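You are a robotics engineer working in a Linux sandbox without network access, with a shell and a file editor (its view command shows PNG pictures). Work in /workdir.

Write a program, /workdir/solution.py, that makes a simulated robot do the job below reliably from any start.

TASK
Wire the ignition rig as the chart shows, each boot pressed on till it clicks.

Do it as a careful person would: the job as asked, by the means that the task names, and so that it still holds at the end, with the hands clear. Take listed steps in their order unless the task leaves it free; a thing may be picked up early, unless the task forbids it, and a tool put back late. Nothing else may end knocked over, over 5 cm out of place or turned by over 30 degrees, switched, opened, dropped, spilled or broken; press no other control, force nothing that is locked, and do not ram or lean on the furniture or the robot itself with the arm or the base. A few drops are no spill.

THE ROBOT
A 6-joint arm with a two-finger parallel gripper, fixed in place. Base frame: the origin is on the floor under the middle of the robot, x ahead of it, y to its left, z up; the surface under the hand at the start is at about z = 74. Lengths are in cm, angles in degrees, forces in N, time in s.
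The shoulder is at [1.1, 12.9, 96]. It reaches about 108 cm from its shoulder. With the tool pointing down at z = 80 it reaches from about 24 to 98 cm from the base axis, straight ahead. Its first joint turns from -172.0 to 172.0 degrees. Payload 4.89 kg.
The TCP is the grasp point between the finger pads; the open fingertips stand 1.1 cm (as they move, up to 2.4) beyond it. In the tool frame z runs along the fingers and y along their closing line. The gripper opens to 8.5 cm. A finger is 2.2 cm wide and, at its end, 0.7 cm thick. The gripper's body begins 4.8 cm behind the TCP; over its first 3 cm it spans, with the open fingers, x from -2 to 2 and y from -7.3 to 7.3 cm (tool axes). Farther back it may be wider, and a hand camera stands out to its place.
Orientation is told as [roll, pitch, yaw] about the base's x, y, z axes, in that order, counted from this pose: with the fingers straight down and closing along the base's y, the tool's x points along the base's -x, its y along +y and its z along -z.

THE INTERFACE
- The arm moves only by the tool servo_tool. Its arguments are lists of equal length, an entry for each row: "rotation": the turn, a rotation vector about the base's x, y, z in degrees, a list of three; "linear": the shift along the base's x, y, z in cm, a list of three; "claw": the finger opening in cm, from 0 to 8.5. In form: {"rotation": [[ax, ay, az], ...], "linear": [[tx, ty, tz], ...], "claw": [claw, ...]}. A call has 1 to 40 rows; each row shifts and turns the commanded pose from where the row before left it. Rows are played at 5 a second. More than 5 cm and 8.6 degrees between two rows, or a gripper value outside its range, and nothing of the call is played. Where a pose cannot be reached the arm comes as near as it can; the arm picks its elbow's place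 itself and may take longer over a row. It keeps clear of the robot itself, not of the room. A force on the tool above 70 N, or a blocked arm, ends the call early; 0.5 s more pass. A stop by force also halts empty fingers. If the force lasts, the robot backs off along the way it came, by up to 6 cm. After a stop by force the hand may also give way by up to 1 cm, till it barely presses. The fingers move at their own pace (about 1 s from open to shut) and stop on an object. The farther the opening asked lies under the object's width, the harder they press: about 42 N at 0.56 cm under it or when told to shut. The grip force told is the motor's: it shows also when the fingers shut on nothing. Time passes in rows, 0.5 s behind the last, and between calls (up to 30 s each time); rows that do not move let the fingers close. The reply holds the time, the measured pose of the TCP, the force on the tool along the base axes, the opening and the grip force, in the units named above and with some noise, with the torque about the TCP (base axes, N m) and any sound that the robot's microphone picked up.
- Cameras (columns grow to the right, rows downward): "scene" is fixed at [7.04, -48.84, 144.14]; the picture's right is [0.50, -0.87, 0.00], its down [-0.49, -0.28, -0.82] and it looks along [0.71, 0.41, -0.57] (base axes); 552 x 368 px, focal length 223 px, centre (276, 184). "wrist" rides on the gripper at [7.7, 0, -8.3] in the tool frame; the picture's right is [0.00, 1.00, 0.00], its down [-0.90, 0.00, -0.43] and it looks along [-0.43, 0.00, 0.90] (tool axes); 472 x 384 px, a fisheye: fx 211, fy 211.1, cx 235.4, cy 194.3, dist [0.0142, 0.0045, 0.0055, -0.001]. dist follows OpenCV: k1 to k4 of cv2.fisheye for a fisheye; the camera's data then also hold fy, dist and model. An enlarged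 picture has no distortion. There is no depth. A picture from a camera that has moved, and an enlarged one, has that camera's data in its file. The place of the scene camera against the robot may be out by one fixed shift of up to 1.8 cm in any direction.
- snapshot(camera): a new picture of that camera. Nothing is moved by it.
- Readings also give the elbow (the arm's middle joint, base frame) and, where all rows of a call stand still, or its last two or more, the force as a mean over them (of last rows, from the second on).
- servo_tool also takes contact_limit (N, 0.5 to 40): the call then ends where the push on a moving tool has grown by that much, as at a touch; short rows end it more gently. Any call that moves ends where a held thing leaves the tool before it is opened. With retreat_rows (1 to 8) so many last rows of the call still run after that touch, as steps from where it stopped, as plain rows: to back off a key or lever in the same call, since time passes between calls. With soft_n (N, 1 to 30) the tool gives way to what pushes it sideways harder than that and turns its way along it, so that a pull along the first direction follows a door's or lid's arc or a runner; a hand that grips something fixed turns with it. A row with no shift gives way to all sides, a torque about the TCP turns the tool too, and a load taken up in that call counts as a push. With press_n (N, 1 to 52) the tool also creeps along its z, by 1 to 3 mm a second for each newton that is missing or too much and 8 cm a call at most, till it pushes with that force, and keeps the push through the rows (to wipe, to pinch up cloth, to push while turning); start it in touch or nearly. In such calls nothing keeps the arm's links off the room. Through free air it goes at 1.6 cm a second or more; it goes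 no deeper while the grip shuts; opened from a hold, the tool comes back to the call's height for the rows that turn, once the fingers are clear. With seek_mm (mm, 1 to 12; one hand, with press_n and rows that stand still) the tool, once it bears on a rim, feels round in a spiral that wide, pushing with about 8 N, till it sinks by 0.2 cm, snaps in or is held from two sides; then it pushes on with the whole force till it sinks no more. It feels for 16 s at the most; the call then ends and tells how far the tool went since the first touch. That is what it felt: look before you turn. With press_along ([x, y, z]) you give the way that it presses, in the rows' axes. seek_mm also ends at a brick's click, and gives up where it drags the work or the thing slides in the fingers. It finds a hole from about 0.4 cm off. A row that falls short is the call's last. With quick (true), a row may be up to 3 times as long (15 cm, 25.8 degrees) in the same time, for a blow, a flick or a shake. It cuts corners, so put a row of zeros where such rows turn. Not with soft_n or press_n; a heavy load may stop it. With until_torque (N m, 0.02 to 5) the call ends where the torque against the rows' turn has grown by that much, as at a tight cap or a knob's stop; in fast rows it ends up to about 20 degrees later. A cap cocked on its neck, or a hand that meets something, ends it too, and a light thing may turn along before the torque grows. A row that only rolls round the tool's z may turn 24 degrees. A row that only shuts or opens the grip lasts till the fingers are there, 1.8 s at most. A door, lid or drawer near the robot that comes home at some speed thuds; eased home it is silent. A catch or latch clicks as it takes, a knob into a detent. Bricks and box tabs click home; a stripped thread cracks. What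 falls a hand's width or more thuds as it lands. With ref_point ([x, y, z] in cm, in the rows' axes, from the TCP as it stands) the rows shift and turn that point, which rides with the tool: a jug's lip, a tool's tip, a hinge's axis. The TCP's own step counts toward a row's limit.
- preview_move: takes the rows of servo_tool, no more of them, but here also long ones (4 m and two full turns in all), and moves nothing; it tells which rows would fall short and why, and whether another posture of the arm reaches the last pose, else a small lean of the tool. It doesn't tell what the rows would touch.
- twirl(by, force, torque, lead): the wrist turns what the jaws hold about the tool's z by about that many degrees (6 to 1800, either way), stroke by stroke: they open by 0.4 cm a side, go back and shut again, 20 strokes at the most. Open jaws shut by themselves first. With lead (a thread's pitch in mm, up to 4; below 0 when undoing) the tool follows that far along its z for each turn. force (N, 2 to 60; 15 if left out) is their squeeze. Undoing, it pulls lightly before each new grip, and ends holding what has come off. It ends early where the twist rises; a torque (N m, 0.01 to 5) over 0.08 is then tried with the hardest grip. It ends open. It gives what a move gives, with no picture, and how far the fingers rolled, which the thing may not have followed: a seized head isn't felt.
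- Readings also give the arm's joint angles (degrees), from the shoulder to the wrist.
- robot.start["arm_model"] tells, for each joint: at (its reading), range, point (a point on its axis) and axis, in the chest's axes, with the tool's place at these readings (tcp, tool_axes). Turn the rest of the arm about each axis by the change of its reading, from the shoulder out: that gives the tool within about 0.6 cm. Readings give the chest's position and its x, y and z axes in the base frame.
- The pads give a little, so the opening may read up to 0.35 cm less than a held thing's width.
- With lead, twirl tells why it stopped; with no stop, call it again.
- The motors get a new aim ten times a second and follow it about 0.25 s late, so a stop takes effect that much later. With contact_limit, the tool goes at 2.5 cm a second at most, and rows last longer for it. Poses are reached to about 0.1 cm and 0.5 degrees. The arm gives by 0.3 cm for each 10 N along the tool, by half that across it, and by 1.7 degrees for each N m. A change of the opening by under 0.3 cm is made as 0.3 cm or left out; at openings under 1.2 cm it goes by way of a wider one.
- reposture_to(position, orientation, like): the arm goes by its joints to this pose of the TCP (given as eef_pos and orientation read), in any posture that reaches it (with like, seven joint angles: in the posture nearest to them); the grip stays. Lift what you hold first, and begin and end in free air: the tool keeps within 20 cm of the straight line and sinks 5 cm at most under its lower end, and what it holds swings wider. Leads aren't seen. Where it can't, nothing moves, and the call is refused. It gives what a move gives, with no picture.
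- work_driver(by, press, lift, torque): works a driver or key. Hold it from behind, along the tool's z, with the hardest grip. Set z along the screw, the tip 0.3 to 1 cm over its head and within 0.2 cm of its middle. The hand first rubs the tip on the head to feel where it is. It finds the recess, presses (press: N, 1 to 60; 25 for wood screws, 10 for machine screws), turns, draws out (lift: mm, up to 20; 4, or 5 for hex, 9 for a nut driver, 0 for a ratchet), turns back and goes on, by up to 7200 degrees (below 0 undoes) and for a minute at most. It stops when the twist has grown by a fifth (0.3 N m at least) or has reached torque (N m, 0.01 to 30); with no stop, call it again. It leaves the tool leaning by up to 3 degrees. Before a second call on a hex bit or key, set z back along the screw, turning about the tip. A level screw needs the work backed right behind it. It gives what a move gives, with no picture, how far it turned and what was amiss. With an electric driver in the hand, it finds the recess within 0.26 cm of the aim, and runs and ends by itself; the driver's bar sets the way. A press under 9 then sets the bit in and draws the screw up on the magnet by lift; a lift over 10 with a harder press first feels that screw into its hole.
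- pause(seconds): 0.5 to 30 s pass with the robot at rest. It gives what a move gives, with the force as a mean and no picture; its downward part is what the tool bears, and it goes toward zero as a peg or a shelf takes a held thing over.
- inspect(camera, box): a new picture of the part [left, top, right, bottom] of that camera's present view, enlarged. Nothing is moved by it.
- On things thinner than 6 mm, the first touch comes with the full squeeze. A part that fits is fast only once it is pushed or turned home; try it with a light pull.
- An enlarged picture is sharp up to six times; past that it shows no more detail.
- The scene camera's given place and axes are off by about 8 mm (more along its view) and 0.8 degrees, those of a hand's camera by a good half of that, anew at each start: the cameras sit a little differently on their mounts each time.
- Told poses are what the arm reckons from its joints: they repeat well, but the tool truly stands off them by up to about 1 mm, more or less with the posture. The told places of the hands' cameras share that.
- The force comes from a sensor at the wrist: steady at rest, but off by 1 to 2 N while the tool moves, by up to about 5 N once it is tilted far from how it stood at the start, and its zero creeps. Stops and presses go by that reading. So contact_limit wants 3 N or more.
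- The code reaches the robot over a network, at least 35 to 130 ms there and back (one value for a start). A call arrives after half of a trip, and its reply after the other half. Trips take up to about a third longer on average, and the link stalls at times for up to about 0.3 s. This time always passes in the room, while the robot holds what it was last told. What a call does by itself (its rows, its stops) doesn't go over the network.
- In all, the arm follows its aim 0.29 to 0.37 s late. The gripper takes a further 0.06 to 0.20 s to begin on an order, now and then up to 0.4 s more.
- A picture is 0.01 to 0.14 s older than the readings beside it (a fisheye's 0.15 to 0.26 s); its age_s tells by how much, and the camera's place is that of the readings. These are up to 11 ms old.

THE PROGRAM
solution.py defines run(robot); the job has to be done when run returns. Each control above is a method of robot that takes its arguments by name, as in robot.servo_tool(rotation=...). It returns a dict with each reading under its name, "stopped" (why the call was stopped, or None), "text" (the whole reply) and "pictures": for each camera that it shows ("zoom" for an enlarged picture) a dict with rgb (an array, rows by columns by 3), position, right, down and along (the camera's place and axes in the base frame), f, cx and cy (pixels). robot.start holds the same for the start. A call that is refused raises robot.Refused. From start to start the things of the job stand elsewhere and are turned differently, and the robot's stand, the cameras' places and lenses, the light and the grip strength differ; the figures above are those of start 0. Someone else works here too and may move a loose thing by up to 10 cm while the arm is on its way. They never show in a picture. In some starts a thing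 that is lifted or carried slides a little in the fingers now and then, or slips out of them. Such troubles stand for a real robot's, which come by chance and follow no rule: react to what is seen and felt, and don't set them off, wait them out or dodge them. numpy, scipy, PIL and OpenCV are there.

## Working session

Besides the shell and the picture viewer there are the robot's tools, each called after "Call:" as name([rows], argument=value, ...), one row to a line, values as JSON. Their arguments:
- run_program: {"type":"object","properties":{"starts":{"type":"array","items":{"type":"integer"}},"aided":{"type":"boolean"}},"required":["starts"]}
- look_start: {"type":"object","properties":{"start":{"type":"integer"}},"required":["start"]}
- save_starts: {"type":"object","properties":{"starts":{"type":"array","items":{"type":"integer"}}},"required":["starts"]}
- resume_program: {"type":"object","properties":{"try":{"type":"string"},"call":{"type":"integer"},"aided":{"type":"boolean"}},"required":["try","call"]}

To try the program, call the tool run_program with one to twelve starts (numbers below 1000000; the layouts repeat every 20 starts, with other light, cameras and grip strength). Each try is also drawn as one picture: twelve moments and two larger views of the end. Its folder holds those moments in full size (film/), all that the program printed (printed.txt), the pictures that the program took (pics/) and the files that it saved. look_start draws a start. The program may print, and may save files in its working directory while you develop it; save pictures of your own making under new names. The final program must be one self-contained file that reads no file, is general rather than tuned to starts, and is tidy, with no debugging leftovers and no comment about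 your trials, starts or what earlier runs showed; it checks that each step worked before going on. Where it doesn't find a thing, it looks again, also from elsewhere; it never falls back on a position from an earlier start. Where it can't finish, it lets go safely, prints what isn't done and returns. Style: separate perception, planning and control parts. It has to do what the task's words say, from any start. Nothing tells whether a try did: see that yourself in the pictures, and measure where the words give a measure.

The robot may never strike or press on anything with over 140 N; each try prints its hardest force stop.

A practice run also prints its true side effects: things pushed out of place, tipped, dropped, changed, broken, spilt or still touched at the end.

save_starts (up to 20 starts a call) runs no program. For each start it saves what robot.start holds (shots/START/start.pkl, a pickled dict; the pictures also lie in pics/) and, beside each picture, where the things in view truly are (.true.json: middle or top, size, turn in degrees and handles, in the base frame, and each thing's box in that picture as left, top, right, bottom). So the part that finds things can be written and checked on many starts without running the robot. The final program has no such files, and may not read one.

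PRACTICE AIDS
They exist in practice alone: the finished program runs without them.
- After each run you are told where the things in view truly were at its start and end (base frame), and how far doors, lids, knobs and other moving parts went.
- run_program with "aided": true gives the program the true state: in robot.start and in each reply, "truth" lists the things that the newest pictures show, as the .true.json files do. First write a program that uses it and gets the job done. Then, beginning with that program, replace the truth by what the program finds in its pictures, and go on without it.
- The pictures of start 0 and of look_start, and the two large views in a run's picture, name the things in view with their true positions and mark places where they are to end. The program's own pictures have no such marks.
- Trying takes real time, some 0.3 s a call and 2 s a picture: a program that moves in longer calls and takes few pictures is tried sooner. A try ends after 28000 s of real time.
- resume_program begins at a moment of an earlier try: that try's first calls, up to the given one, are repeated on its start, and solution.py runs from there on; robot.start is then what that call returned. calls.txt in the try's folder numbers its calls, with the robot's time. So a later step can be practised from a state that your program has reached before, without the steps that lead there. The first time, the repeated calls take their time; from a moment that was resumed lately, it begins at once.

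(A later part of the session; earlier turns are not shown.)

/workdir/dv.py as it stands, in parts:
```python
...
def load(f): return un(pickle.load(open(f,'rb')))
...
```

Call:
run_program(starts=[300,301,303,304,305,308,309])

```text
start 300: the program ran to its end; ended at 1194 s after 470 calls; force stops 0; side effects: none; picture: runs/048_start300/film.png
truly, at the start (base frame, cm): blue coil lead middle [50.3, 14.7, 74.4]; short tower boot middle [45.5, 6.9, 74.9], turned -97.0 degrees; short tower boot middle [49.7, 5.6, 74.9], turned -126.0 degrees; red plug lead middle [68.1, 24.2, 74.4]; short tower boot middle [69.0, 15.0, 74.9], turned -66.0 degrees; long plug boot middle [73.0, 16.8, 74.8], turned -72.0 degrees; red plug lead middle [80.5, 24.9, 74.4]; short tower boot middle [79.3, 15.6, 74.9], turned -78.0 degrees; long plug boot middle [83.6, 16.6, 74.8], turned -84.0 degrees; red plug lead middle [64.8, -45.2, 74.4]; short tower boot middle [66.2, -36.1, 74.9], turned -107.0 degrees; long plug boot middle [70.1, -38.2, 74.8], turned -61.0 degrees; red plug lead middle [88.7, -32.7, 74.4]; short tower boot middle [86.1, -23.8, 74.9], turned -83.0 degrees; long plug boot middle [90.6, -24.1, 74.8], turned -36.0 degrees
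truly, at the end (base frame, cm): blue coil lead middle [67.3, -7.0, 92.8]; short tower boot middle [66.0, 0.5, 85.2], turned 120.0 degrees; short tower boot middle [66.7, -13.5, 83.8], turned -171.0 degrees; red plug lead middle [73.4, -4.6, 91.0]; short tower boot middle [69.1, -11.1, 82.6], turned -92.0 degrees; long plug boot middle [78.7, 1.3, 83.3], turned -74.0 degrees; red plug lead middle [71.6, -18.3, 91.1]; short tower boot middle [64.4, -15.8, 82.6], turned -124.0 degrees; long plug boot middle [78.7, -21.5, 83.3], turned -91.0 degrees; red plug lead middle [71.1, -8.5, 90.7]; short tower boot middle [64.3, -11.2, 82.6], turned -19.0 degrees; long plug boot middle [78.7, -6.3, 83.3], turned 73.0 degrees; red plug lead middle [73.2, -16.3, 90.7]; short tower boot middle [69.1, -15.9, 82.6], turned -74.0 degrees; long plug boot middle [78.7, -13.9, 83.3], turned 74.0 degrees

start 301: the program ran to its end; ended at 1470 s after 555 calls; force stops 0; side effects: none; picture: runs/048_start301/film.png
truly, at the start (base frame, cm): blue coil lead middle [64.7, 23.9, 74.4]; short tower boot middle [58.7, 16.9, 74.9], turned -69.0 degrees; short tower boot middle [62.5, 15.1, 74.9], turned -122.0 degrees; red plug lead middle [76.9, 23.3, 74.8]; short tower boot middle [76.0, 14.2, 75.5], turned -87.0 degrees; long plug boot middle [73.7, 15.3, 74.9], turned -50.0 degrees; red plug lead middle [82.7, 26.5, 74.4]; short tower boot middle [76.1, 20.1, 74.9], turned 52.0 degrees; long plug boot middle [80.0, 18.1, 74.8], turned -116.0 degrees; red plug lead middle [63.1, -41.2, 74.4]; short tower boot middle [64.2, -32.0, 74.9], turned -106.0 degrees; long plug boot middle [68.2, -34.0, 74.8], turned -60.0 degrees; red plug lead middle [77.9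, -37.1, 74.4]; short tower boot middle [73.9, -28.7, 74.9], turned -73.0 degrees; long plug boot middle [78.4, -28.2, 74.8], turned -27.0 degrees
truly, at the end (base frame, cm): blue coil lead middle [67.3, -2.0, 92.8]; short tower boot middle [66.0, 5.5, 85.2], turned 120.0 degrees; short tower boot middle [66.7, -8.5, 83.8], turned -180.0 degrees; red plug lead middle [73.2, -10.9, 90.9]; short tower boot middle [69.1, -10.9, 82.6], turned -67.0 degrees; long plug boot middle [78.7, -8.9, 83.3], turned 74.0 degrees; red plug lead middle [71.4, -13.5, 91.1]; short tower boot middle [64.4, -10.9, 82.6], turned -94.0 degrees; long plug boot middle [78.7, -16.4, 83.3], turned -90.0 degrees; red plug lead middle [73.9, -0.1, 91.0]; short tower boot middle [69.1, -6.1, 82.6], turned 9.0 degrees; long plug boot middle [78.7, 6.4, 83.3], turned -104.0 degrees; red plug lead middle [71.6, -4.1, 90.8]; short tower boot middle [64.4, -6.2, 82.6], turned -7.0 degrees; long plug boot middle [78.7, -1.2, 83.3], turned 88.0 degrees
Trying again: the boot sits badly in the fingers.

start 303: the program ran to its end; ended at 1319 s after 504 calls; force stops 0; side effects: none; picture: runs/048_start303/film.png
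truly, at the start (base frame, cm): blue coil lead middle [44.1, 1.5, 74.4]; short tower boot middle [40.0, -6.6, 74.9], turned -168.0 degrees; short tower boot middle [44.3, -7.6, 74.9], turned -108.0 degrees; red plug lead middle [46.9, 8.3, 75.0]; short tower boot middle [52.8, 1.6, 75.0], turned 59.0 degrees; long plug boot middle [53.7, 3.4, 74.9], turned -24.0 degrees; red plug lead middle [72.1, 10.5, 74.4]; short tower boot middle [68.3, 2.0, 74.9], turned -95.0 degrees; long plug boot middle [72.7, 1.6, 74.8], turned -101.0 degrees; red plug lead middle [50.7, -49.5, 74.4]; short tower boot middle [43.7, -43.5, 74.9], turned -49.0 degrees; long plug boot middle [47.6, -41.3, 74.8], turned -3.0 degrees; red plug lead middle [70.4, -52.6, 74.4]; short tower boot middle [64.0, -45.9, 74.9], turned -55.0 degrees; long plug boot middle [68.1, -44.1, 74.8], turned -9.0 degrees
truly, at the end (base frame, cm): blue coil lead middle [57.3, -17.0, 92.8]; short tower boot middle [56.0, -9.5, 85.2], turned 120.0 degrees; short tower boot middle [56.7, -23.5, 83.8], turned -171.0 degrees; red plug lead middle [63.4, -25.4, 91.1]; short tower boot middle [59.0, -25.8, 82.6], turned -78.0 degrees; long plug boot middle [68.6, -23.9, 83.3], turned 59.0 degrees; red plug lead middle [61.5, -28.2, 91.1]; short tower boot middle [54.4, -25.8, 82.6], turned -122.0 degrees; long plug boot middle [68.7, -31.5, 83.3], turned -89.0 degrees; red plug lead middle [64.0, -15.1, 91.0]; short tower boot middle [59.1, -21.1, 82.6], turned 8.0 degrees; long plug boot middle [68.7, -8.6, 83.3], turned -106.0 degrees; red plug lead middle [61.5, -19.2, 90.8]; short tower boot middle [54.4, -21.1, 82.6], turned -22.0 degrees; long plug boot middle [68.7, -16.3, 83.3], turned 89.0 degrees

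start 304: the program ran to its end; ended at 1257 s after 485 calls; force stops 0; side effects: none; picture: runs/048_start304/film.png
truly, at the start (base frame, cm): blue coil lead middle [60.3, 12.9, 74.4]; short tower boot middle [59.8, 3.8, 74.9], turned -69.0 degrees; short tower boot middle [64.1, 4.6, 74.9], turned -98.0 degrees; red plug lead middle [80.4, 17.9, 74.4]; short tower boot middle [74.3, 10.8, 74.9], turned -112.0 degrees; long plug boot middle [78.4, 9.2, 74.8], turned -118.0 degrees; red plug lead middle [97.0, 15.3, 74.4]; short tower boot middle [90.3, 8.8, 74.9], turned -117.0 degrees; long plug boot middle [94.3, 6.8, 74.8], turned -123.0 degrees; red plug lead middle [60.3, -45.4, 74.4]; short tower boot middle [56.7, -36.9, 74.9], turned -76.0 degrees; long plug boot middle [61.1, -36.6, 74.8], turned -29.0 degrees; red plug lead middle [90.2, -48.3, 74.4]
truly, at the end (base frame, cm): blue coil lead middle [72.3, -12.2, 92.4]; short tower boot middle [71.7, -18.5, 83.8], turned -1.0 degrees; short tower boot middle [71.0, -4.5, 85.2], turned -149.0 degrees; red plug lead middle [76.6, -12.3, 90.9]; short tower boot middle [69.4, -16.1, 82.6], turned -34.0 degrees; long plug boot middle [83.7, -11.2, 83.3], turned -88.0 degrees; red plug lead middle [78.7, -19.4, 91.6]; short tower boot middle [74.1, -20.8, 82.6], turned -84.0 degrees; long plug boot middle [83.7, -18.8, 83.3], turned -91.0 degrees; red plug lead middle [77.6, -9.9, 90.8]; short tower boot middle [74.1, -16.1, 82.6], turned 6.0 degrees; long plug boot middle [83.7, -3.6, 83.3], turned -107.0 degrees; red plug lead middle [76.4, -23.5, 90.8]; short tower boot middle [69.4, -20.8, 82.6], turned -40.0 degrees; long plug boot middle [83.6, -26.4, 83.3], turned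 15.0 degrees

start 305: the program ran to its end; ended at 1193 s after 470 calls; force stops 0; side effects: none; picture: runs/048_start305/film.png
truly, at the start (base frame, cm): blue coil lead middle [42.2, 11.5, 74.4]; short tower boot middle [37.3, 3.8, 74.9], turned -98.0 degrees; short tower boot middle [41.5, 2.4, 74.9], turned -127.0 degrees; red plug lead middle [63.0, 20.5, 74.4]; short tower boot middle [58.0, 12.6, 74.9], turned -104.0 degrees; long plug boot middle [62.3, 11.6, 74.8], turned -110.0 degrees; red plug lead middle [79.6, 12.1, 74.4]; short tower boot middle [73.2, 5.2, 74.9], turned -114.0 degrees; long plug boot middle [77.3, 3.5, 74.8], turned -120.0 degrees; red plug lead middle [46.8, -48.4, 74.4]; short tower boot middle [43.5, -39.8, 74.9], turned -78.0 degrees; long plug boot middle [47.9, -39.6, 74.8], turned -31.0 degrees; red plug lead middle [60.8, -48.0, 74.4]; short tower boot middle [60.7, -38.7, 74.9], turned -98.0 degrees; long plug boot middle [64.9, -40.1, 74.8], turned -52.0 degrees
truly, at the end (base frame, cm): blue coil lead middle [57.2, -12.0, 92.8]; short tower boot middle [56.0, -4.5, 85.2], turned 118.0 degrees; short tower boot middle [56.7, -18.5, 83.8], turned 178.0 degrees; red plug lead middle [63.7, -19.7, 91.6]; short tower boot middle [59.1, -20.8, 82.6], turned -70.0 degrees; long plug boot middle [68.7, -18.9, 83.3], turned -76.0 degrees; red plug lead middle [61.6, -23.0, 91.1]; short tower boot middle [54.4, -20.8, 82.6], turned -124.0 degrees; long plug boot middle [68.7, -26.4, 83.3], turned -91.0 degrees; red plug lead middle [63.9, -10.0, 91.0]; short tower boot middle [59.1, -16.1, 82.6], turned 8.0 degrees; long plug boot middle [68.7, -3.6, 83.3], turned -106.0 degrees; red plug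 lead middle [61.3, -14.0, 90.9]; short tower boot middle [54.4, -16.1, 82.6], turned -47.0 degrees; long plug boot middle [68.7, -11.2, 83.3], turned 89.0 degrees

start 308: the program ran to its end; ended at 1171 s after 480 calls; force stops 0; side effects: none; picture: runs/048_start308/film.png
truly, at the start (base frame, cm): blue coil lead middle [65.7, 33.8, 74.8]; short tower boot middle [60.2, 26.4, 75.0], turned -30.0 degrees; short tower boot middle [66.1, 24.3, 75.0], turned -26.0 degrees; red plug lead middle [67.6, 32.6, 74.6]; short tower boot middle [71.2, 23.7, 74.9], turned -159.0 degrees; long plug boot middle [75.5, 28.1, 74.9], turned -90.0 degrees; red plug lead middle [83.7, 37.0, 74.4]; short tower boot middle [80.9, 28.1, 74.9], turned -88.0 degrees; long plug boot middle [85.4, 28.3, 74.8], turned -94.0 degrees; red plug lead middle [67.1, -33.7, 74.4]; short tower boot middle [64.0, -24.9, 74.9], turned -80.0 degrees; long plug boot middle [68.5, -24.9, 74.8], turned -33.0 degrees; red plug lead middle [79.4, -35.0, 74.4]; short tower boot middle [78.2, -25.8, 74.9], turned -91.0 degrees; long plug boot middle [82.6, -26.7, 74.8], turned -45.0 degrees
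truly, at the end (base frame, cm): blue coil lead middle [71.8, 3.1, 92.7]; short tower boot middle [71.7, -3.5, 83.8], turned -5.0 degrees; short tower boot middle [71.0, 10.5, 85.2], turned -108.0 degrees; red plug lead middle [78.7, -4.9, 91.6]; short tower boot middle [74.1, -5.8, 82.6], turned -80.0 degrees; long plug boot middle [83.7, -3.9, 83.3], turned -89.0 degrees; red plug lead middle [76.5, -8.1, 91.1]; short tower boot middle [69.4, -5.8, 82.6], turned -94.0 degrees; long plug boot middle [83.7, -11.4, 83.3], turned -90.0 degrees; red plug lead middle [78.7, 5.2, 91.0]; short tower boot middle [74.1, -1.1, 82.6], turned -24.0 degrees; long plug boot middle [83.7, 11.4, 83.3], turned -60.0 degrees; red plug lead middle [76.3, 1.3, 90.8]; short tower boot middle [69.3, -1.1, 82.6], turned -19.0 degrees; long plug boot middle [83.7, 3.8, 83.3], turned 90.0 degrees

start 309: the program ran to its end; ended at 1247 s after 495 calls; force stops 0; side effects: none; picture: runs/048_start309/film.png
truly, at the start (base frame, cm): blue coil lead middle [51.9, 5.6, 74.4]; short tower boot middle [50.1, -3.3, 74.9], turned -77.0 degrees; short tower boot middle [54.5, -3.2, 74.9], turned -107.0 degrees; red plug lead middle [72.8, 14.2, 74.4]; short tower boot middle [69.6, 5.4, 74.9], turned -91.0 degrees; long plug boot middle [74.0, 5.4, 74.8], turned -97.0 degrees; red plug lead middle [88.8, 9.7, 74.4]; short tower boot middle [85.1, 1.1, 74.9], turned -94.0 degrees; long plug boot middle [89.5, 0.9, 74.8], turned -100.0 degrees; red plug lead middle [64.6, -50.2, 74.4]; short tower boot middle [66.6, -41.1, 74.9], turned -111.0 degrees; long plug boot middle [70.4, -43.5, 74.8], turned -65.0 degrees; red plug lead middle [86.3, -48.3, 74.4]; short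 tower boot middle [81.3, -40.5, 74.9], turned -66.0 degrees; long plug boot middle [85.6, -39.4, 74.8], turned -20.0 degrees
truly, at the end (base frame, cm): blue coil lead middle [67.3, -17.1, 92.4]; short tower boot middle [66.7, -23.5, 83.8], turned -9.0 degrees; short tower boot middle [66.0, -9.5, 85.2], turned -149.0 degrees; red plug lead middle [71.3, -18.8, 91.1]; short tower boot middle [64.4, -21.2, 82.6], turned -43.0 degrees; long plug boot middle [78.7, -16.3, 83.3], turned -88.0 degrees; red plug lead middle [71.8, -28.0, 91.1]; short tower boot middle [64.4, -25.8, 82.6], turned -155.0 degrees; long plug boot middle [78.7, -31.4, 83.3], turned -120.0 degrees; red plug lead middle [76.9, -17.3, 88.0]; short tower boot middle [69.1, -21.1, 82.6], turned 10.0 degrees; long plug boot middle [78.7, -8.8, 83.3], turned -106.0 degrees; red plug lead middle [73.9, -24.9, 91.1]; short tower boot middle [69.1, -25.8, 82.6], turned 41.0 degrees; long plug boot middle [78.7, -23.8, 83.3], turned 61.0 degrees
```

```bash
cd /workdir && cmp solution.py final_v6.py && cmp solution.py runs/048_start309/solution.py && echo same; for d in runs/047_* runs/048_*; do echo "$d: $(cat $d/printed.txt | tr '\n' '|')"; done
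```

```text
same
runs/047_start302: 
runs/047_start306: 
runs/047_start307: 
runs/047_start310: 
runs/047_start317: 
runs/047_start319: 
runs/048_start300: 
runs/048_start301: Trying again: the boot sits badly in the fingers.|
runs/048_start303: 
runs/048_start304: 
runs/048_start305: 
runs/048_start308: 
runs/048_start309: 
```

View /workdir/runs/048_start309/film.png

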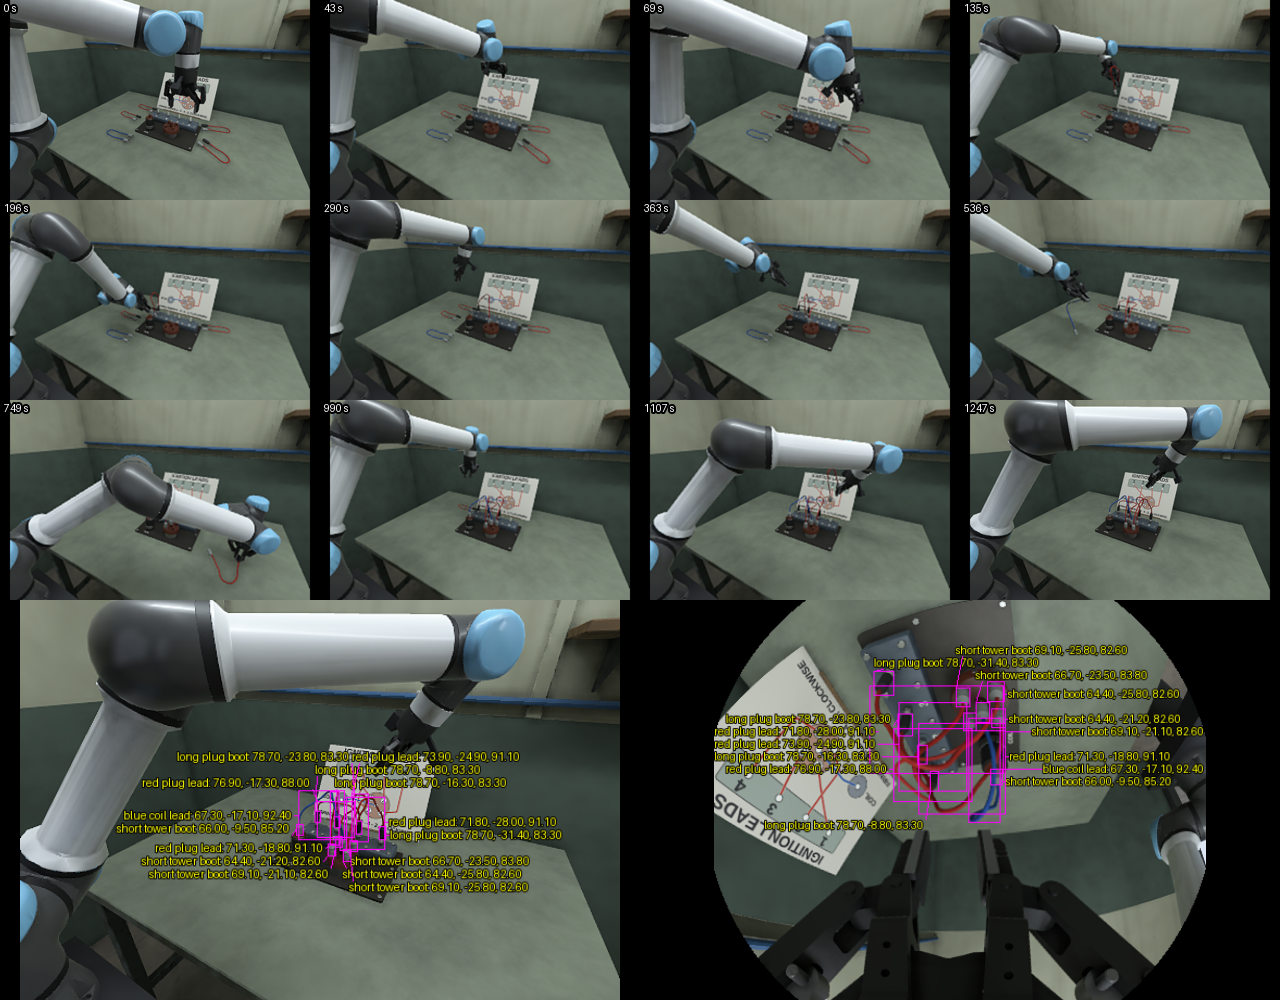

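Call:
run_program(starts=[311,312,313,314,315,316,318])

```text
start 311: the program ran to its end; ended at 1871 s after 669 calls; force stops 0; side effects: none; picture: runs/049_start311/film.png
truly, at the start (base frame, cm): blue coil lead middle [55.4, 2.4, 74.4]; short tower boot middle [56.1, -6.7, 74.9], turned -61.0 degrees; short tower boot middle [60.2, -5.3, 74.9], turned -91.0 degrees; red plug lead middle [74.9, 11.7, 74.4]; short tower boot middle [71.6, 2.9, 74.9], turned -92.0 degrees; long plug boot middle [76.0, 2.8, 74.8], turned -98.0 degrees; red plug lead middle [84.3, 11.6, 74.4]; short tower boot middle [83.1, 2.4, 74.9], turned -79.0 degrees; long plug boot middle [87.4, 3.3, 74.8], turned -85.0 degrees; red plug lead middle [71.9, -56.9, 74.4]; short tower boot middle [70.9, -47.7, 74.9], turned -93.0 degrees; long plug boot middle [75.2, -48.7, 74.8], turned -46.0 degrees; red plug lead middle [81.4, -48.9, 74.4]; short tower boot middle [83.4, -39.9, 74.9], turned -111.0 degrees; long plug boot middle [87.2, -42.2, 74.8], turned -64.0 degrees
truly, at the end (base frame, cm): blue coil lead middle [72.4, -17.0, 92.8]; short tower boot middle [71.0, -9.5, 85.2], turned 120.0 degrees; short tower boot middle [71.7, -23.5, 83.8], turned -170.0 degrees; red plug lead middle [79.2, -15.5, 91.0]; short tower boot middle [74.1, -21.1, 82.6], turned 24.0 degrees; long plug boot middle [83.7, -8.6, 83.3], turned -102.0 degrees; red plug lead middle [76.5, -27.7, 91.0]; short tower boot middle [69.4, -25.8, 82.6], turned -70.0 degrees; long plug boot middle [83.7, -31.3, 83.3], turned -30.0 degrees; red plug lead middle [76.5, -20.8, 89.4]; short tower boot middle [69.4, -21.1, 82.6], turned -174.0 degrees; long plug boot middle [83.7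, -16.2, 83.3], turned 90.0 degrees; red plug lead middle [79.4, -27.2, 89.0]; short tower boot middle [74.1, -25.8, 82.6], turned -80.0 degrees; long plug boot middle [83.7, -23.8, 83.3], turned 75.0 degrees
Trying again: the boot sits badly in the fingers.
Trying again: the free end of the red lead from the plug 4 to the front right tower cannot be got at.
Trying again: the free end of the red lead from the plug 4 to the front right tower cannot be got at.
Trying again: the free end of the red lead from the plug 4 to the front right tower cannot be got at.

start 312: the program ran to its end; ended at 1305 s after 486 calls; force stops 0; side effects: none; picture: runs/049_start312/film.png
truly, at the start (base frame, cm): blue coil lead middle [60.2, 22.5, 74.4]; short tower boot middle [54.4, 15.4, 74.9], turned -105.0 degrees; short tower boot middle [58.4, 13.6, 74.9], turned -134.0 degrees; red plug lead middle [70.2, 26.6, 74.4]; short tower boot middle [70.9, 17.3, 74.9], turned -67.0 degrees; long plug boot middle [75.0, 19.1, 74.8], turned -73.0 degrees; red plug lead middle [85.2, 21.1, 74.4]; short tower boot middle [85.5, 11.7, 74.9], turned -69.0 degrees; long plug boot middle [89.6, 13.4, 74.8], turned -75.0 degrees; red plug lead middle [51.2, -40.6, 74.4]; short tower boot middle [53.0, -31.6, 74.9], turned -110.0 degrees; long plug boot middle [56.8, -33.8, 74.8], turned -64.0 degrees; red plug lead middle [70.9, -39.1, 74.4]; short tower boot middle [70.7, -29.9, 74.9], turned -97.0 degrees; long plug boot middle [74.9, -31.2, 74.8], turned -51.0 degrees
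truly, at the end (base frame, cm): blue coil lead middle [67.3, -7.0, 92.8]; short tower boot middle [66.0, 0.5, 85.2], turned 119.0 degrees; short tower boot middle [66.7, -13.5, 83.8], turned -172.0 degrees; red plug lead middle [71.7, -7.6, 90.9]; short tower boot middle [64.4, -11.1, 82.6], turned -92.0 degrees; long plug boot middle [78.7, -6.2, 83.3], turned -148.0 degrees; red plug lead middle [71.6, -18.0, 91.1]; short tower boot middle [64.4, -15.8, 82.6], turned -123.0 degrees; long plug boot middle [78.7, -21.4, 83.3], turned -90.0 degrees; red plug lead middle [72.6, -4.8, 90.9]; short tower boot middle [69.1, -11.1, 82.6], turned 9.0 degrees; long plug boot middle [78.6, 1.4, 83.3], turned -103.0 degrees; red plug lead middle [74.0, -16.9, 89.9]; short tower boot middle [69.1, -15.8, 82.6], turned -65.0 degrees; long plug boot middle [78.7, -13.8, 83.3], turned 76.0 degrees

start 313: the program ran to its end; ended at 1186 s after 470 calls; force stops 0; side effects: none; picture: runs/049_start313/film.png
truly, at the start (base frame, cm): blue coil lead middle [50.1, 33.1, 74.4]; short tower boot middle [46.3, 24.9, 74.9], turned -91.0 degrees; short tower boot middle [50.6, 24.0, 74.9], turned -120.0 degrees; red plug lead middle [66.0, 32.8, 74.4]; short tower boot middle [61.1, 24.8, 74.9], turned -103.0 degrees; long plug boot middle [65.4, 23.9, 74.8], turned -108.0 degrees; red plug lead middle [84.6, 32.3, 74.4]; short tower boot middle [82.4, 23.3, 74.9], turned -85.0 degrees; long plug boot middle [86.8, 23.7, 74.8], turned -91.0 degrees; red plug lead middle [49.9, -29.7, 74.4]; short tower boot middle [46.8, -20.9, 74.9], turned -79.0 degrees; long plug boot middle [51.3, -20.9, 74.8], turned -33.0 degrees; red plug lead middle [72.6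, -33.7, 74.4]; short tower boot middle [71.2, -24.6, 74.9], turned -90.0 degrees; long plug boot middle [75.5, -25.4, 74.8], turned -43.0 degrees
truly, at the end (base frame, cm): blue coil lead middle [62.2, 2.8, 92.4]; short tower boot middle [61.7, -3.5, 83.8], turned 0.0 degrees; short tower boot middle [61.0, 10.5, 85.2], turned 150.0 degrees; red plug lead middle [66.6, 2.6, 90.9]; short tower boot middle [59.4, -1.1, 82.6], turned -30.0 degrees; long plug boot middle [73.7, 3.8, 83.3], turned -90.0 degrees; red plug lead middle [68.6, -4.6, 91.6]; short tower boot middle [64.1, -5.8, 82.6], turned -57.0 degrees; long plug boot middle [73.7, -3.8, 83.3], turned -74.0 degrees; red plug lead middle [67.6, 5.0, 90.9]; short tower boot middle [64.1, -1.1, 82.6], turned 8.0 degrees; long plug boot middle [73.6, 11.4, 83.3], turned -106.0 degrees; red plug lead middle [66.4, -8.2, 90.8]; short tower boot middle [59.4, -5.8, 82.6], turned -71.0 degrees; long plug boot middle [73.7, -11.4, 83.3], turned 15.0 degrees

start 314: the program ran to its end; ended at 1290 s after 494 calls; force stops 0; side effects: none; picture: runs/049_start314/film.png
truly, at the start (base frame, cm): blue coil lead middle [51.3, 14.1, 74.4]; short tower boot middle [49.7, 5.1, 74.9], turned -76.0 degrees; short tower boot middle [54.0, 5.4, 74.9], turned -105.0 degrees; red plug lead middle [72.9, 17.2, 74.8]; short tower boot middle [65.3, 11.8, 74.9], turned -57.0 degrees; long plug boot middle [68.9, 9.3, 74.8], turned -36.0 degrees; red plug lead middle [76.4, 19.8, 74.6]; short tower boot middle [76.7, 10.5, 75.0], turned -76.0 degrees; long plug boot middle [80.1, 12.0, 74.8], turned -3.0 degrees; red plug lead middle [53.0, -49.3, 74.4]; short tower boot middle [50.7,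 -40.3, 74.9], turned -84.0 degrees; long plug boot middle [55.1, -40.7, 74.8], turned -38.0 degrees; red plug lead middle [84.4, -47.9, 74.4]; short tower boot middle [78.4, -40.9, 74.9], turned -58.0 degrees; long plug boot middle [82.6, -39.3, 74.8], turned -12.0 degrees
truly, at the end (base frame, cm): blue coil lead middle [61.9, -12.0, 92.6]; short tower boot middle [61.7, -18.5, 83.8], turned -10.0 degrees; short tower boot middle [61.0, -4.5, 85.2], turned -119.0 degrees; red plug lead middle [68.6, -19.4, 91.6]; short tower boot middle [64.1, -20.8, 82.6], turned -70.0 degrees; long plug boot middle [73.7, -18.8, 83.3], turned -72.0 degrees; red plug lead middle [66.1, -23.0, 90.8]; short tower boot middle [59.4, -20.9, 82.6], turned -50.0 degrees; long plug boot middle [73.6, -26.4, 83.3], turned 15.0 degrees; red plug lead middle [68.9, -10.1, 91.0]; short tower boot middle [64.1, -16.1, 82.6], turned 8.0 degrees; long plug boot middle [73.7, -3.6, 83.3], turned -106.0 degrees; red plug lead middle [66.5, -14.0, 90.8]; short tower boot middle [59.4, -16.1, 82.6], turned -24.0 degrees; long plug boot middle [73.7, -11.2, 83.3], turned 90.0 degrees

start 315: the program ran to its end; ended at 1212 s after 481 calls; force stops 0; side effects: none; picture: runs/049_start315/film.png
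truly, at the start (base frame, cm): blue coil lead middle [55.4, 22.7, 74.4]; short tower boot middle [55.9, 13.6, 74.9], turned -63.0 degrees; short tower boot middle [60.1, 14.9, 74.9], turned -92.0 degrees; red plug lead middle [69.0, 21.9, 74.4]; short tower boot middle [70.9, 12.8, 74.9], turned -59.0 degrees; long plug boot middle [74.7, 15.1, 74.8], turned -65.0 degrees; red plug lead middle [82.9, 21.5, 74.4]; short tower boot middle [82.9, 12.2, 74.9], turned -71.0 degrees; long plug boot middle [87.1, 13.7, 74.8], turned -76.0 degrees; red plug lead middle [62.7, -39.2, 74.4]; short tower boot middle [64.7, -30.2, 74.9], turned -112.0 degrees; long plug boot middle [68.5, -32.5, 74.8], turned -65.0 degrees; red plug lead middle [72.6, -47.0, 74.4]
truly, at the end (base frame, cm): blue coil lead middle [67.1, -7.0, 92.8]; short tower boot middle [66.0, 0.5, 85.2], turned 122.0 degrees; short tower boot middle [66.7, -13.5, 83.8], turned 173.0 degrees; red plug lead middle [73.7, -14.8, 91.6]; short tower boot middle [69.1, -15.8, 82.6], turned -79.0 degrees; long plug boot middle [78.7, -13.9, 83.3], turned -88.0 degrees; red plug lead middle [71.6, -18.0, 91.1]; short tower boot middle [64.4, -15.8, 82.6], turned -121.0 degrees; long plug boot middle [78.7, -21.4, 83.3], turned -89.0 degrees; red plug lead middle [71.5, -9.1, 90.8]; short tower boot middle [64.4, -11.1, 82.6], turned -9.0 degrees; long plug boot middle [78.7, -6.3, 83.3], turned 89.0 degrees; red plug lead middle [74.0, -5.0, 91.0]; short tower boot middle [69.1, -11.1, 82.6], turned 8.0 degrees; long plug boot middle [78.7, 1.4, 83.3], turned -106.0 degrees
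Trying again: the hand met something, or lost what it held.

start 316: the program ran to its end; ended at 1162 s after 446 calls; force stops 0; side effects: none; picture: runs/049_start316/film.png
truly, at the start (base frame, cm): blue coil lead middle [42.7, 13.0, 74.4]; short tower boot middle [38.7, 4.8, 74.9], turned -91.0 degrees; short tower boot middle [43.0, 3.9, 74.9], turned -121.0 degrees; red plug lead middle [58.9, 20.5, 74.4]; short tower boot middle [59.9, 11.2, 74.9], turned -65.0 degrees; long plug boot middle [63.9, 13.1, 74.8], turned -71.0 degrees; red plug lead middle [74.8, 25.6, 74.4]; short tower boot middle [70.3, 17.5, 74.9], turned -100.0 degrees; long plug boot middle [74.7, 16.7, 74.8], turned -106.0 degrees; red plug lead middle [53.1, -43.1, 74.4]; short tower boot middle [47.7, -35.7, 74.9], turned -63.0 degrees; long plug boot middle [51.9, -34.4, 74.8], turned -16.0 degrees; red plug lead middle [70.2, -39.7, 74.4]; short tower boot middle [65.1, -32.0, 74.9], turned -66.0 degrees; long plug boot middle [69.4, -30.9, 74.8], turned -19.0 degrees
truly, at the end (base frame, cm): blue coil lead middle [57.2, -7.0, 92.8]; short tower boot middle [56.0, 0.5, 85.2], turned 120.0 degrees; short tower boot middle [56.7, -13.5, 83.8], turned 172.0 degrees; red plug lead middle [63.4, -4.8, 91.0]; short tower boot middle [59.1, -11.1, 82.6], turned 17.0 degrees; long plug boot middle [68.7, 1.4, 83.3], turned -57.0 degrees; red plug lead middle [61.6, -17.9, 91.1]; short tower boot middle [54.4, -15.8, 82.6], turned -122.0 degrees; long plug boot middle [68.7, -21.5, 83.3], turned -89.0 degrees; red plug lead middle [64.1, -16.8, 89.7]; short tower boot middle [59.1, -15.9, 82.6], turned -69.0 degrees; long plug boot middle [68.7, -13.8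, 83.3], turned 60.0 degrees; red plug lead middle [61.2, -8.9, 90.8]; short tower boot middle [54.4, -11.2, 82.6], turned -48.0 degrees; long plug boot middle [68.7, -6.3, 83.3], turned 89.0 degrees

start 318: the program ran to its end; ended at 1267 s after 475 calls; force stops 0; side effects: none; picture: runs/049_start318/film.png
truly, at the start (base frame, cm): blue coil lead middle [43.1, 25.1, 74.7]; short tower boot middle [37.9, 17.8, 74.9], turned 158.0 degrees; short tower boot middle [40.0, 16.8, 75.0], turned -177.0 degrees; red plug lead middle [48.0, 24.3, 74.7]; short tower boot middle [47.8, 15.1, 74.9], turned -171.0 degrees; long plug boot middle [50.3, 16.0, 74.8], turned -149.0 degrees; red plug lead middle [72.3, 19.0, 74.4]; short tower boot middle [75.0, 10.0, 74.9], turned -54.0 degrees; long plug boot middle [78.5, 12.7, 74.8], turned -60.0 degrees; red plug lead middle [47.9, -26.6, 74.4]; short tower boot middle [40.6, -21.0, 74.9], turned -46.0 degrees; long plug boot middle [44.3, -18.5, 74.8], turned 0.0 degrees; red plug lead middle [59.4, -34.9, 74.4]; short tower boot middle [59.0, -25.6, 74.9], turned -96.0 degrees; long plug boot middle [63.2, -26.9, 74.8], turned -50.0 degrees
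truly, at the end (base frame, cm): blue coil lead middle [57.6, -2.2, 92.5]; short tower boot middle [56.0, 5.5, 85.2], turned 60.0 degrees; short tower boot middle [56.7, -8.5, 83.8], turned -174.0 degrees; red plug lead middle [63.6, -9.6, 91.6]; short tower boot middle [59.1, -10.8, 82.6], turned -69.0 degrees; long plug boot middle [68.7, -8.9, 83.3], turned -74.0 degrees; red plug lead middle [61.6, -13.0, 91.1]; short tower boot middle [54.4, -10.8, 82.6], turned -121.0 degrees; long plug boot middle [68.7, -16.5, 83.3], turned -88.0 degrees; red plug lead middle [61.4, -4.0, 90.8]; short tower boot middle [54.4, -6.1, 82.6], turned -31.0 degrees; long plug boot middle [68.7, -1.2, 83.3], turned 89.0 degrees; red plug lead middle [63.9, 0.0, 91.0]; short tower boot middle [59.1, -6.1, 82.6], turned 8.0 degrees; long plug boot middle [68.7, 6.4, 83.3], turned -106.0 degrees
```

```bash
cd /workdir && cat poses.py && ls runs/049_start315 && head -3 runs/049_start315/calls.txt && awk '{$1="";$2="";$3=""; print}' runs/049_start315/calls.txt | sort | uniq -c; ls runs/049_start315/film; python3 - <<'EOF'
import json,glob
f=sorted(glob.glob('runs/049_start315/pics/*.json'))[20]
print(f, list(json.load(open(f)).keys()))
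EOF
```

```text
import glob, json, sys, pickle
from core import *
arm = Arm(pickle.load(open('shots/17/start.pkl', 'rb')))
cam = np.column_stack([[0, 1, 0], unit([-0.9, 0, -0.43]), unit([-0.43, 0, 0.9])])
for f in sorted(glob.glob(sys.argv[1] + '/pics/*zoom.json') + glob.glob(sys.argv[1] + '/pics/*wrist.json'))[int(sys.argv[2]):int(sys.argv[3]) if len(sys.argv) > 3 else None]:
    d = json.load(open(f)); axes = np.column_stack([d['right'], d['down'], d['along']]) @ cam.T
    p = Pose(np.array(d['position']) - axes @ CAMERA_IN_TOOL, axes); J, _, play = arm.solve([p])
    print(f.split('/')[-1][:8], p.at.round(1), 'h', heading_of(axes).round(0), 'tilt', angle_between(axes[:, 2], -UP).round(0), J.round(0), play.round(1))
calls.txt
film
film.png
pics
printed.txt
solution.py
1 1.5 s servo_tool
2 3.4 s servo_tool
3 4.5 s pause
     96    inspect
    118    pause
    256    servo_tool
     11    snapshot
00_0s.png
01_43s.png
02_69s.png
03_127s.png
04_186s.png
05_270s.png
06_348s.png
07_508s.png
08_713s.png
09_971s.png
10_1078s.png
11_1212s.png
runs/049_start315/pics/096_zoom.json ['position', 'right', 'down', 'along', 'f', 'cx', 'cy', 'age_s']
```

View /workdir/runs/049_start311/film.png

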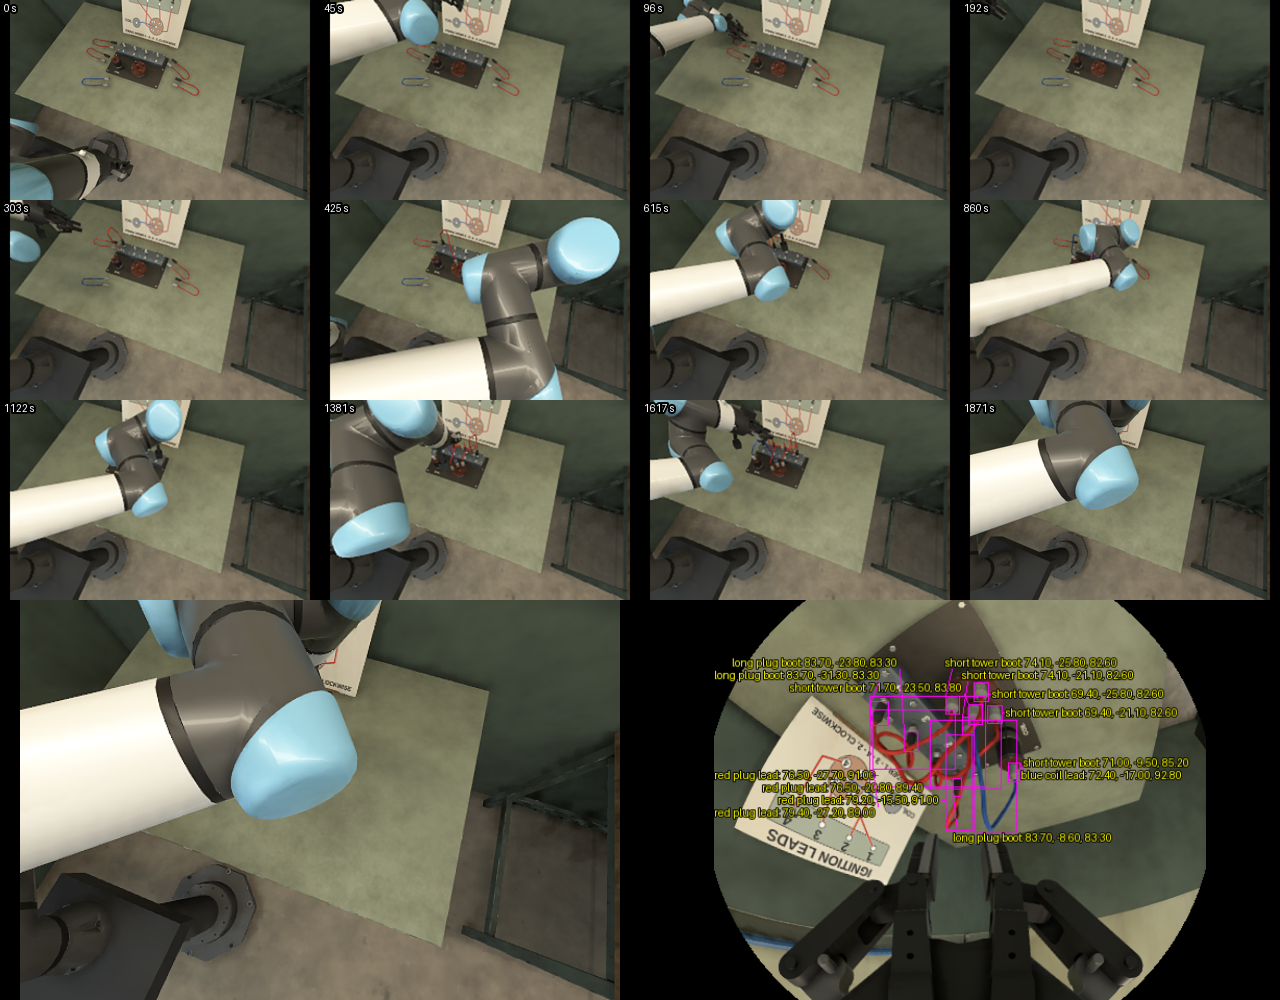

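View /workdir/runs/049_start315/film.png

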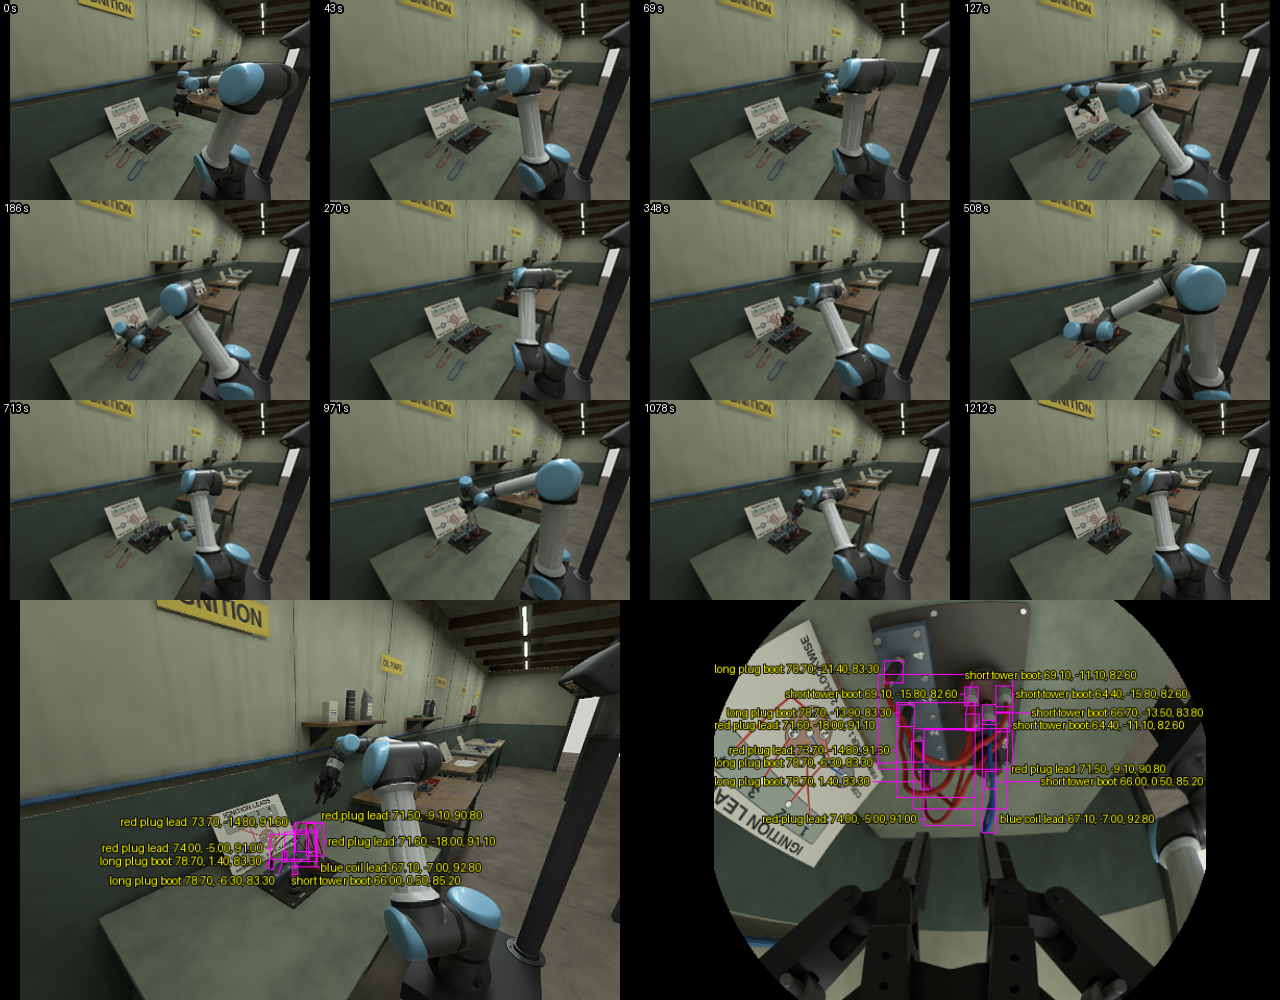

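```bash
cd /workdir && python3 poses.py runs/049_start315 8 | awk '{print $1,$2,$3,$4,$5,$6,$7,$8,$9}' | tr -s ' ' | cut -c1-52 | paste - - | head -70
```

```text
035_zoom [ 78.6 -9.8 107.3] h 0.0 tilt 30.0	039_wris [ 63.9 21.6 111.9] h -0.0 tilt 5.0
043_wris [ 63.9 -41.5 111.9] h 1.0 tilt 5.0	047_zoom [ 68.7 -29.7 103.5] h -124.0 tilt 18.0
051_zoom [ 54.6 -32.5 103.3] h -34.0 tilt 18.0	054_zoom [ 57.4 -46.6 103.4] h 57.0 tilt 18.0
061_zoom [ 76.2 -44.9 79.5] h -115.0 tilt 52.0	066_zoom [ 78. -41.3 76.4] h -115.0 tilt 52.0
077_zoom [79.3 3.1 88.5] h -105.0 tilt 37.0 [[	089_zoom [ 65.9 12.3 103.5] h -48.0 tilt 43.0
093_zoom [ 61.8 2.2 103.4] h 2.0 tilt 43.0	096_zoom [ 66.7 -7.5 103.4] h 52.0 tilt 43.0
103_zoom [72.8 7.2 84.6] h -69.0 tilt 46.0 [[	107_zoom [74.3 3.9 81.2] h -69.0 tilt 46.0 [[
111_zoom [ 68.3 -11.8 87.3] h 45.0 tilt 36.0	125_zoom [6.400e+01 1.000e-01 1.075e+02] h -54.0 til
128_zoom [ 59.1 -8. 107.5] h -8.0 tilt 33.0	132_zoom [ 61.5 -17.3 107.4] h 36.0 tilt 33.0
135_zoom [ 70.5 -22.2 107.5] h 86.0 tilt 33.0	138_wris [ 64. 21.6 112. ] h 0.0 tilt
142_wris [ 64. -41.4 111.9] h -0.0 tilt 5.0	145_zoom [ 68.7 -29.9 103.5] h -124.0 tilt 18.0
148_zoom [ 54.6 -32.7 103.4] h -34.0 tilt 18.0	152_zoom [ 57.5 -46.8 103.4] h 56.0 tilt 18.0
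158_zoom [ 66.4 -37.2 79.3] h -116.0 tilt 53.0	164_zoom [ 68.1 -33.6 76.3] h -116.0 tilt 53.0
173_zoom [78.8 -7.8 88.4] h 90.0 tilt 37.0 [[	184_zoom [ 75.7 4.4 103.5] h -54.0 tilt 43.0
188_zoom [ 74.3 -15.2 103.3] h 45.0 tilt 43.0	191_zoom [ 82.2 -18.8 103.4] h 86.0 tilt 43.0
197_zoom [ 84.4 -10.8 84.7] h 101.0 tilt 44.0	202_zoom [83.2 -7.6 81.1] h 101.0 tilt 44.0 [[
207_zoom [ 63.2 -11.1 87.3] h -0.0 tilt 39.0	220_zoom [6.400e+01 1.000e-01 1.074e+02] h -53.0 til
223_zoom [ 59.1 -8. 107.5] h -9.0 tilt 33.0	226_zoom [ 61.4 -17.2 107.5] h 36.0 tilt 33.0
229_zoom [ 70.5 -22.3 107.4] h 86.0 tilt 33.0	232_wris [ 64. 21.5 111.9] h 0.0 tilt 5.0
236_wris [ 64. -41.3 111.9] h 0.0 tilt 5.0	239_zoom [ 51.8 31.5 103.3] h -66.0 tilt 18.0
242_zoom [ 46.6 18.2 103.3] h 24.0 tilt 18.0	245_zoom [ 60. 12.9 103.4] h 114.0 tilt 18.0
252_zoom [54.6 18.5 79.6] h 107.0 tilt 50.0 [[	258_zoom [55.6 14.9 76.4] h 107.0 tilt 50.0 [[
266_zoom [65.4 1.9 89.7] h -60.0 tilt 41.0 [[	277_zoom [ 50.6 -1.2 103.9] h -2.0 tilt 43.0
280_zoom [ 54.6 -10.3 103.9] h 48.0 tilt 43.0	283_zoom [ 61.9 -13.1 103.9] h 88.0 tilt 43.0
289_zoom [57.4 -4.4 85.2] h 19.0 tilt 50.0 [[-40.	293_zoom [61. -3. 81.9] h 19.0 tilt 50.0 [[-34.
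303_zoom [ 64. 0.2 107.5] h -53.0 tilt 33.0	306_zoom [ 59.2 -8. 107.5] h -9.0 tilt 33.0
309_zoom [ 61.4 -17.2 107.4] h 36.0 tilt 33.0	312_zoom [ 70.5 -22.2 107.5] h 87.0 tilt 33.0
315_zoom [ 52.2 5.1 103.4] h -38.0 tilt 43.0	319_zoom [ 49.8 -5.3 103.4] h 12.0 tilt 43.0
322_zoom [ 56.2 -13.6 103.3] h 62.0 tilt 43.0	327_zoom [57.9 -5.7 84.8] h 39.0 tilt 51.0 [[-44.
332_zoom [61. -3.4 81.6] h 39.0 tilt 50.0 [[-38.	335_zoom [ 66.8 -14.6 88.5] h 90.0 tilt 37.0
347_zoom [ 61.8 -2.2 107.4] h -39.0 tilt 33.0	350_zoom [ 59.1 -11.3 107.5] h 6.0 tilt 33.0
353_zoom [ 63.6 -19.5 107.4] h 51.0 tilt 33.0	356_zoom [ 73.8 -22. 107.5] h 102.0 tilt 33.0
359_wris [ 63.9 21.6 111.8] h 0.0 tilt 5.0	362_wris [ 63.9 -41.5 111.8] h 0.0 tilt 5.0
365_zoom [ 66.4 30.8 103.5] h -72.0 tilt 18.0	368_zoom [ 60.1 18.1 103.3] h 19.0 tilt 18.0
372_zoom [ 72.9 11.6 103.3] h 108.0 tilt 18.0	379_zoom [72.7 19.5 80. ] h 116.0 tilt 47.0
383_zoom [74.3 16.3 76.5] h 116.0 tilt 47.0 [[	391_zoom [ 78.9 -15.4 88.3] h 90.0 tilt 42.0
402_zoom [ 68.3 -2.5 103.4] h -61.0 tilt 43.0	405_zoom [ 61.8 -11.2 103.4] h -12.0 tilt 43.0
408_zoom [ 64.4 -21.8 103.5] h 39.0 tilt 43.0	414_zoom [ 74.7 -19. 84.9] h 99.0 tilt 42.0
420_zoom [ 75. -15.7 81.1] h 99.0 tilt 42.0	423_zoom [ 69.6 -16.9 87.2] h 105.0 tilt 37.0
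434_zoom [ 6.390e+01 -1.000e-01 1.075e+02] h -53.0 t	437_zoom [ 59.1 -8. 107.5] h -9.0 tilt 33.0
440_zoom [ 61.4 -17.2 107.4] h 37.0 tilt 33.0	443_zoom [ 70.6 -22.2 107.5] h 86.0 tilt 33.0
446_wris [ 63.8 21.6 112. ] h 0.0 tilt	449_wris [ 63.8 -41.4 111.8] h 0.0 tilt 5.0
452_zoom [ 80.9 30.8 103.4] h -75.0 tilt 18.0	455_zoom [ 74. 18.4 103.5] h 15.0 tilt 18.0
458_zoom [ 86.3 11.2 103.3] h 105.0 tilt 18.0	464_zoom [86. 18.8 79.5] h 104.0 tilt 52.0 [[
470_zoom [87. 15. 76.5] h 104.0 tilt 52.0 [[	477_zoom [ 78.9 -22.9 88.3] h 90.0 tilt 37.0
491_zoom [ 69.5 -9.3 103.4] h -67.0 tilt 43.0	494_zoom [ 62.2 -17.4 103.4] h -18.0 tilt 43.0
497_zoom [ 63.5 -28.3 103.4] h 33.0 tilt 43.0	503_zoom [ 71.2 -25.3 84.5] h 49.0 tilt 48.0
509_zoom [ 73.9 -22.6 81.2] h 49.0 tilt 48.0	512_zoom [ 63.3 -16.1 87.4] h 15.0 tilt 37.0
524_zoom [ 64. 0. 107.4] h -53.0 tilt 33.0	527_zoom [ 59.2 -8. 107.5] h -9.0 tilt 33.0
531_zoom [ 61.4 -17.3 107.5] h 37.0 tilt 33.0	534_zoom [ 70.5 -22.2 107.5] h 86.0 tilt 33.0
```

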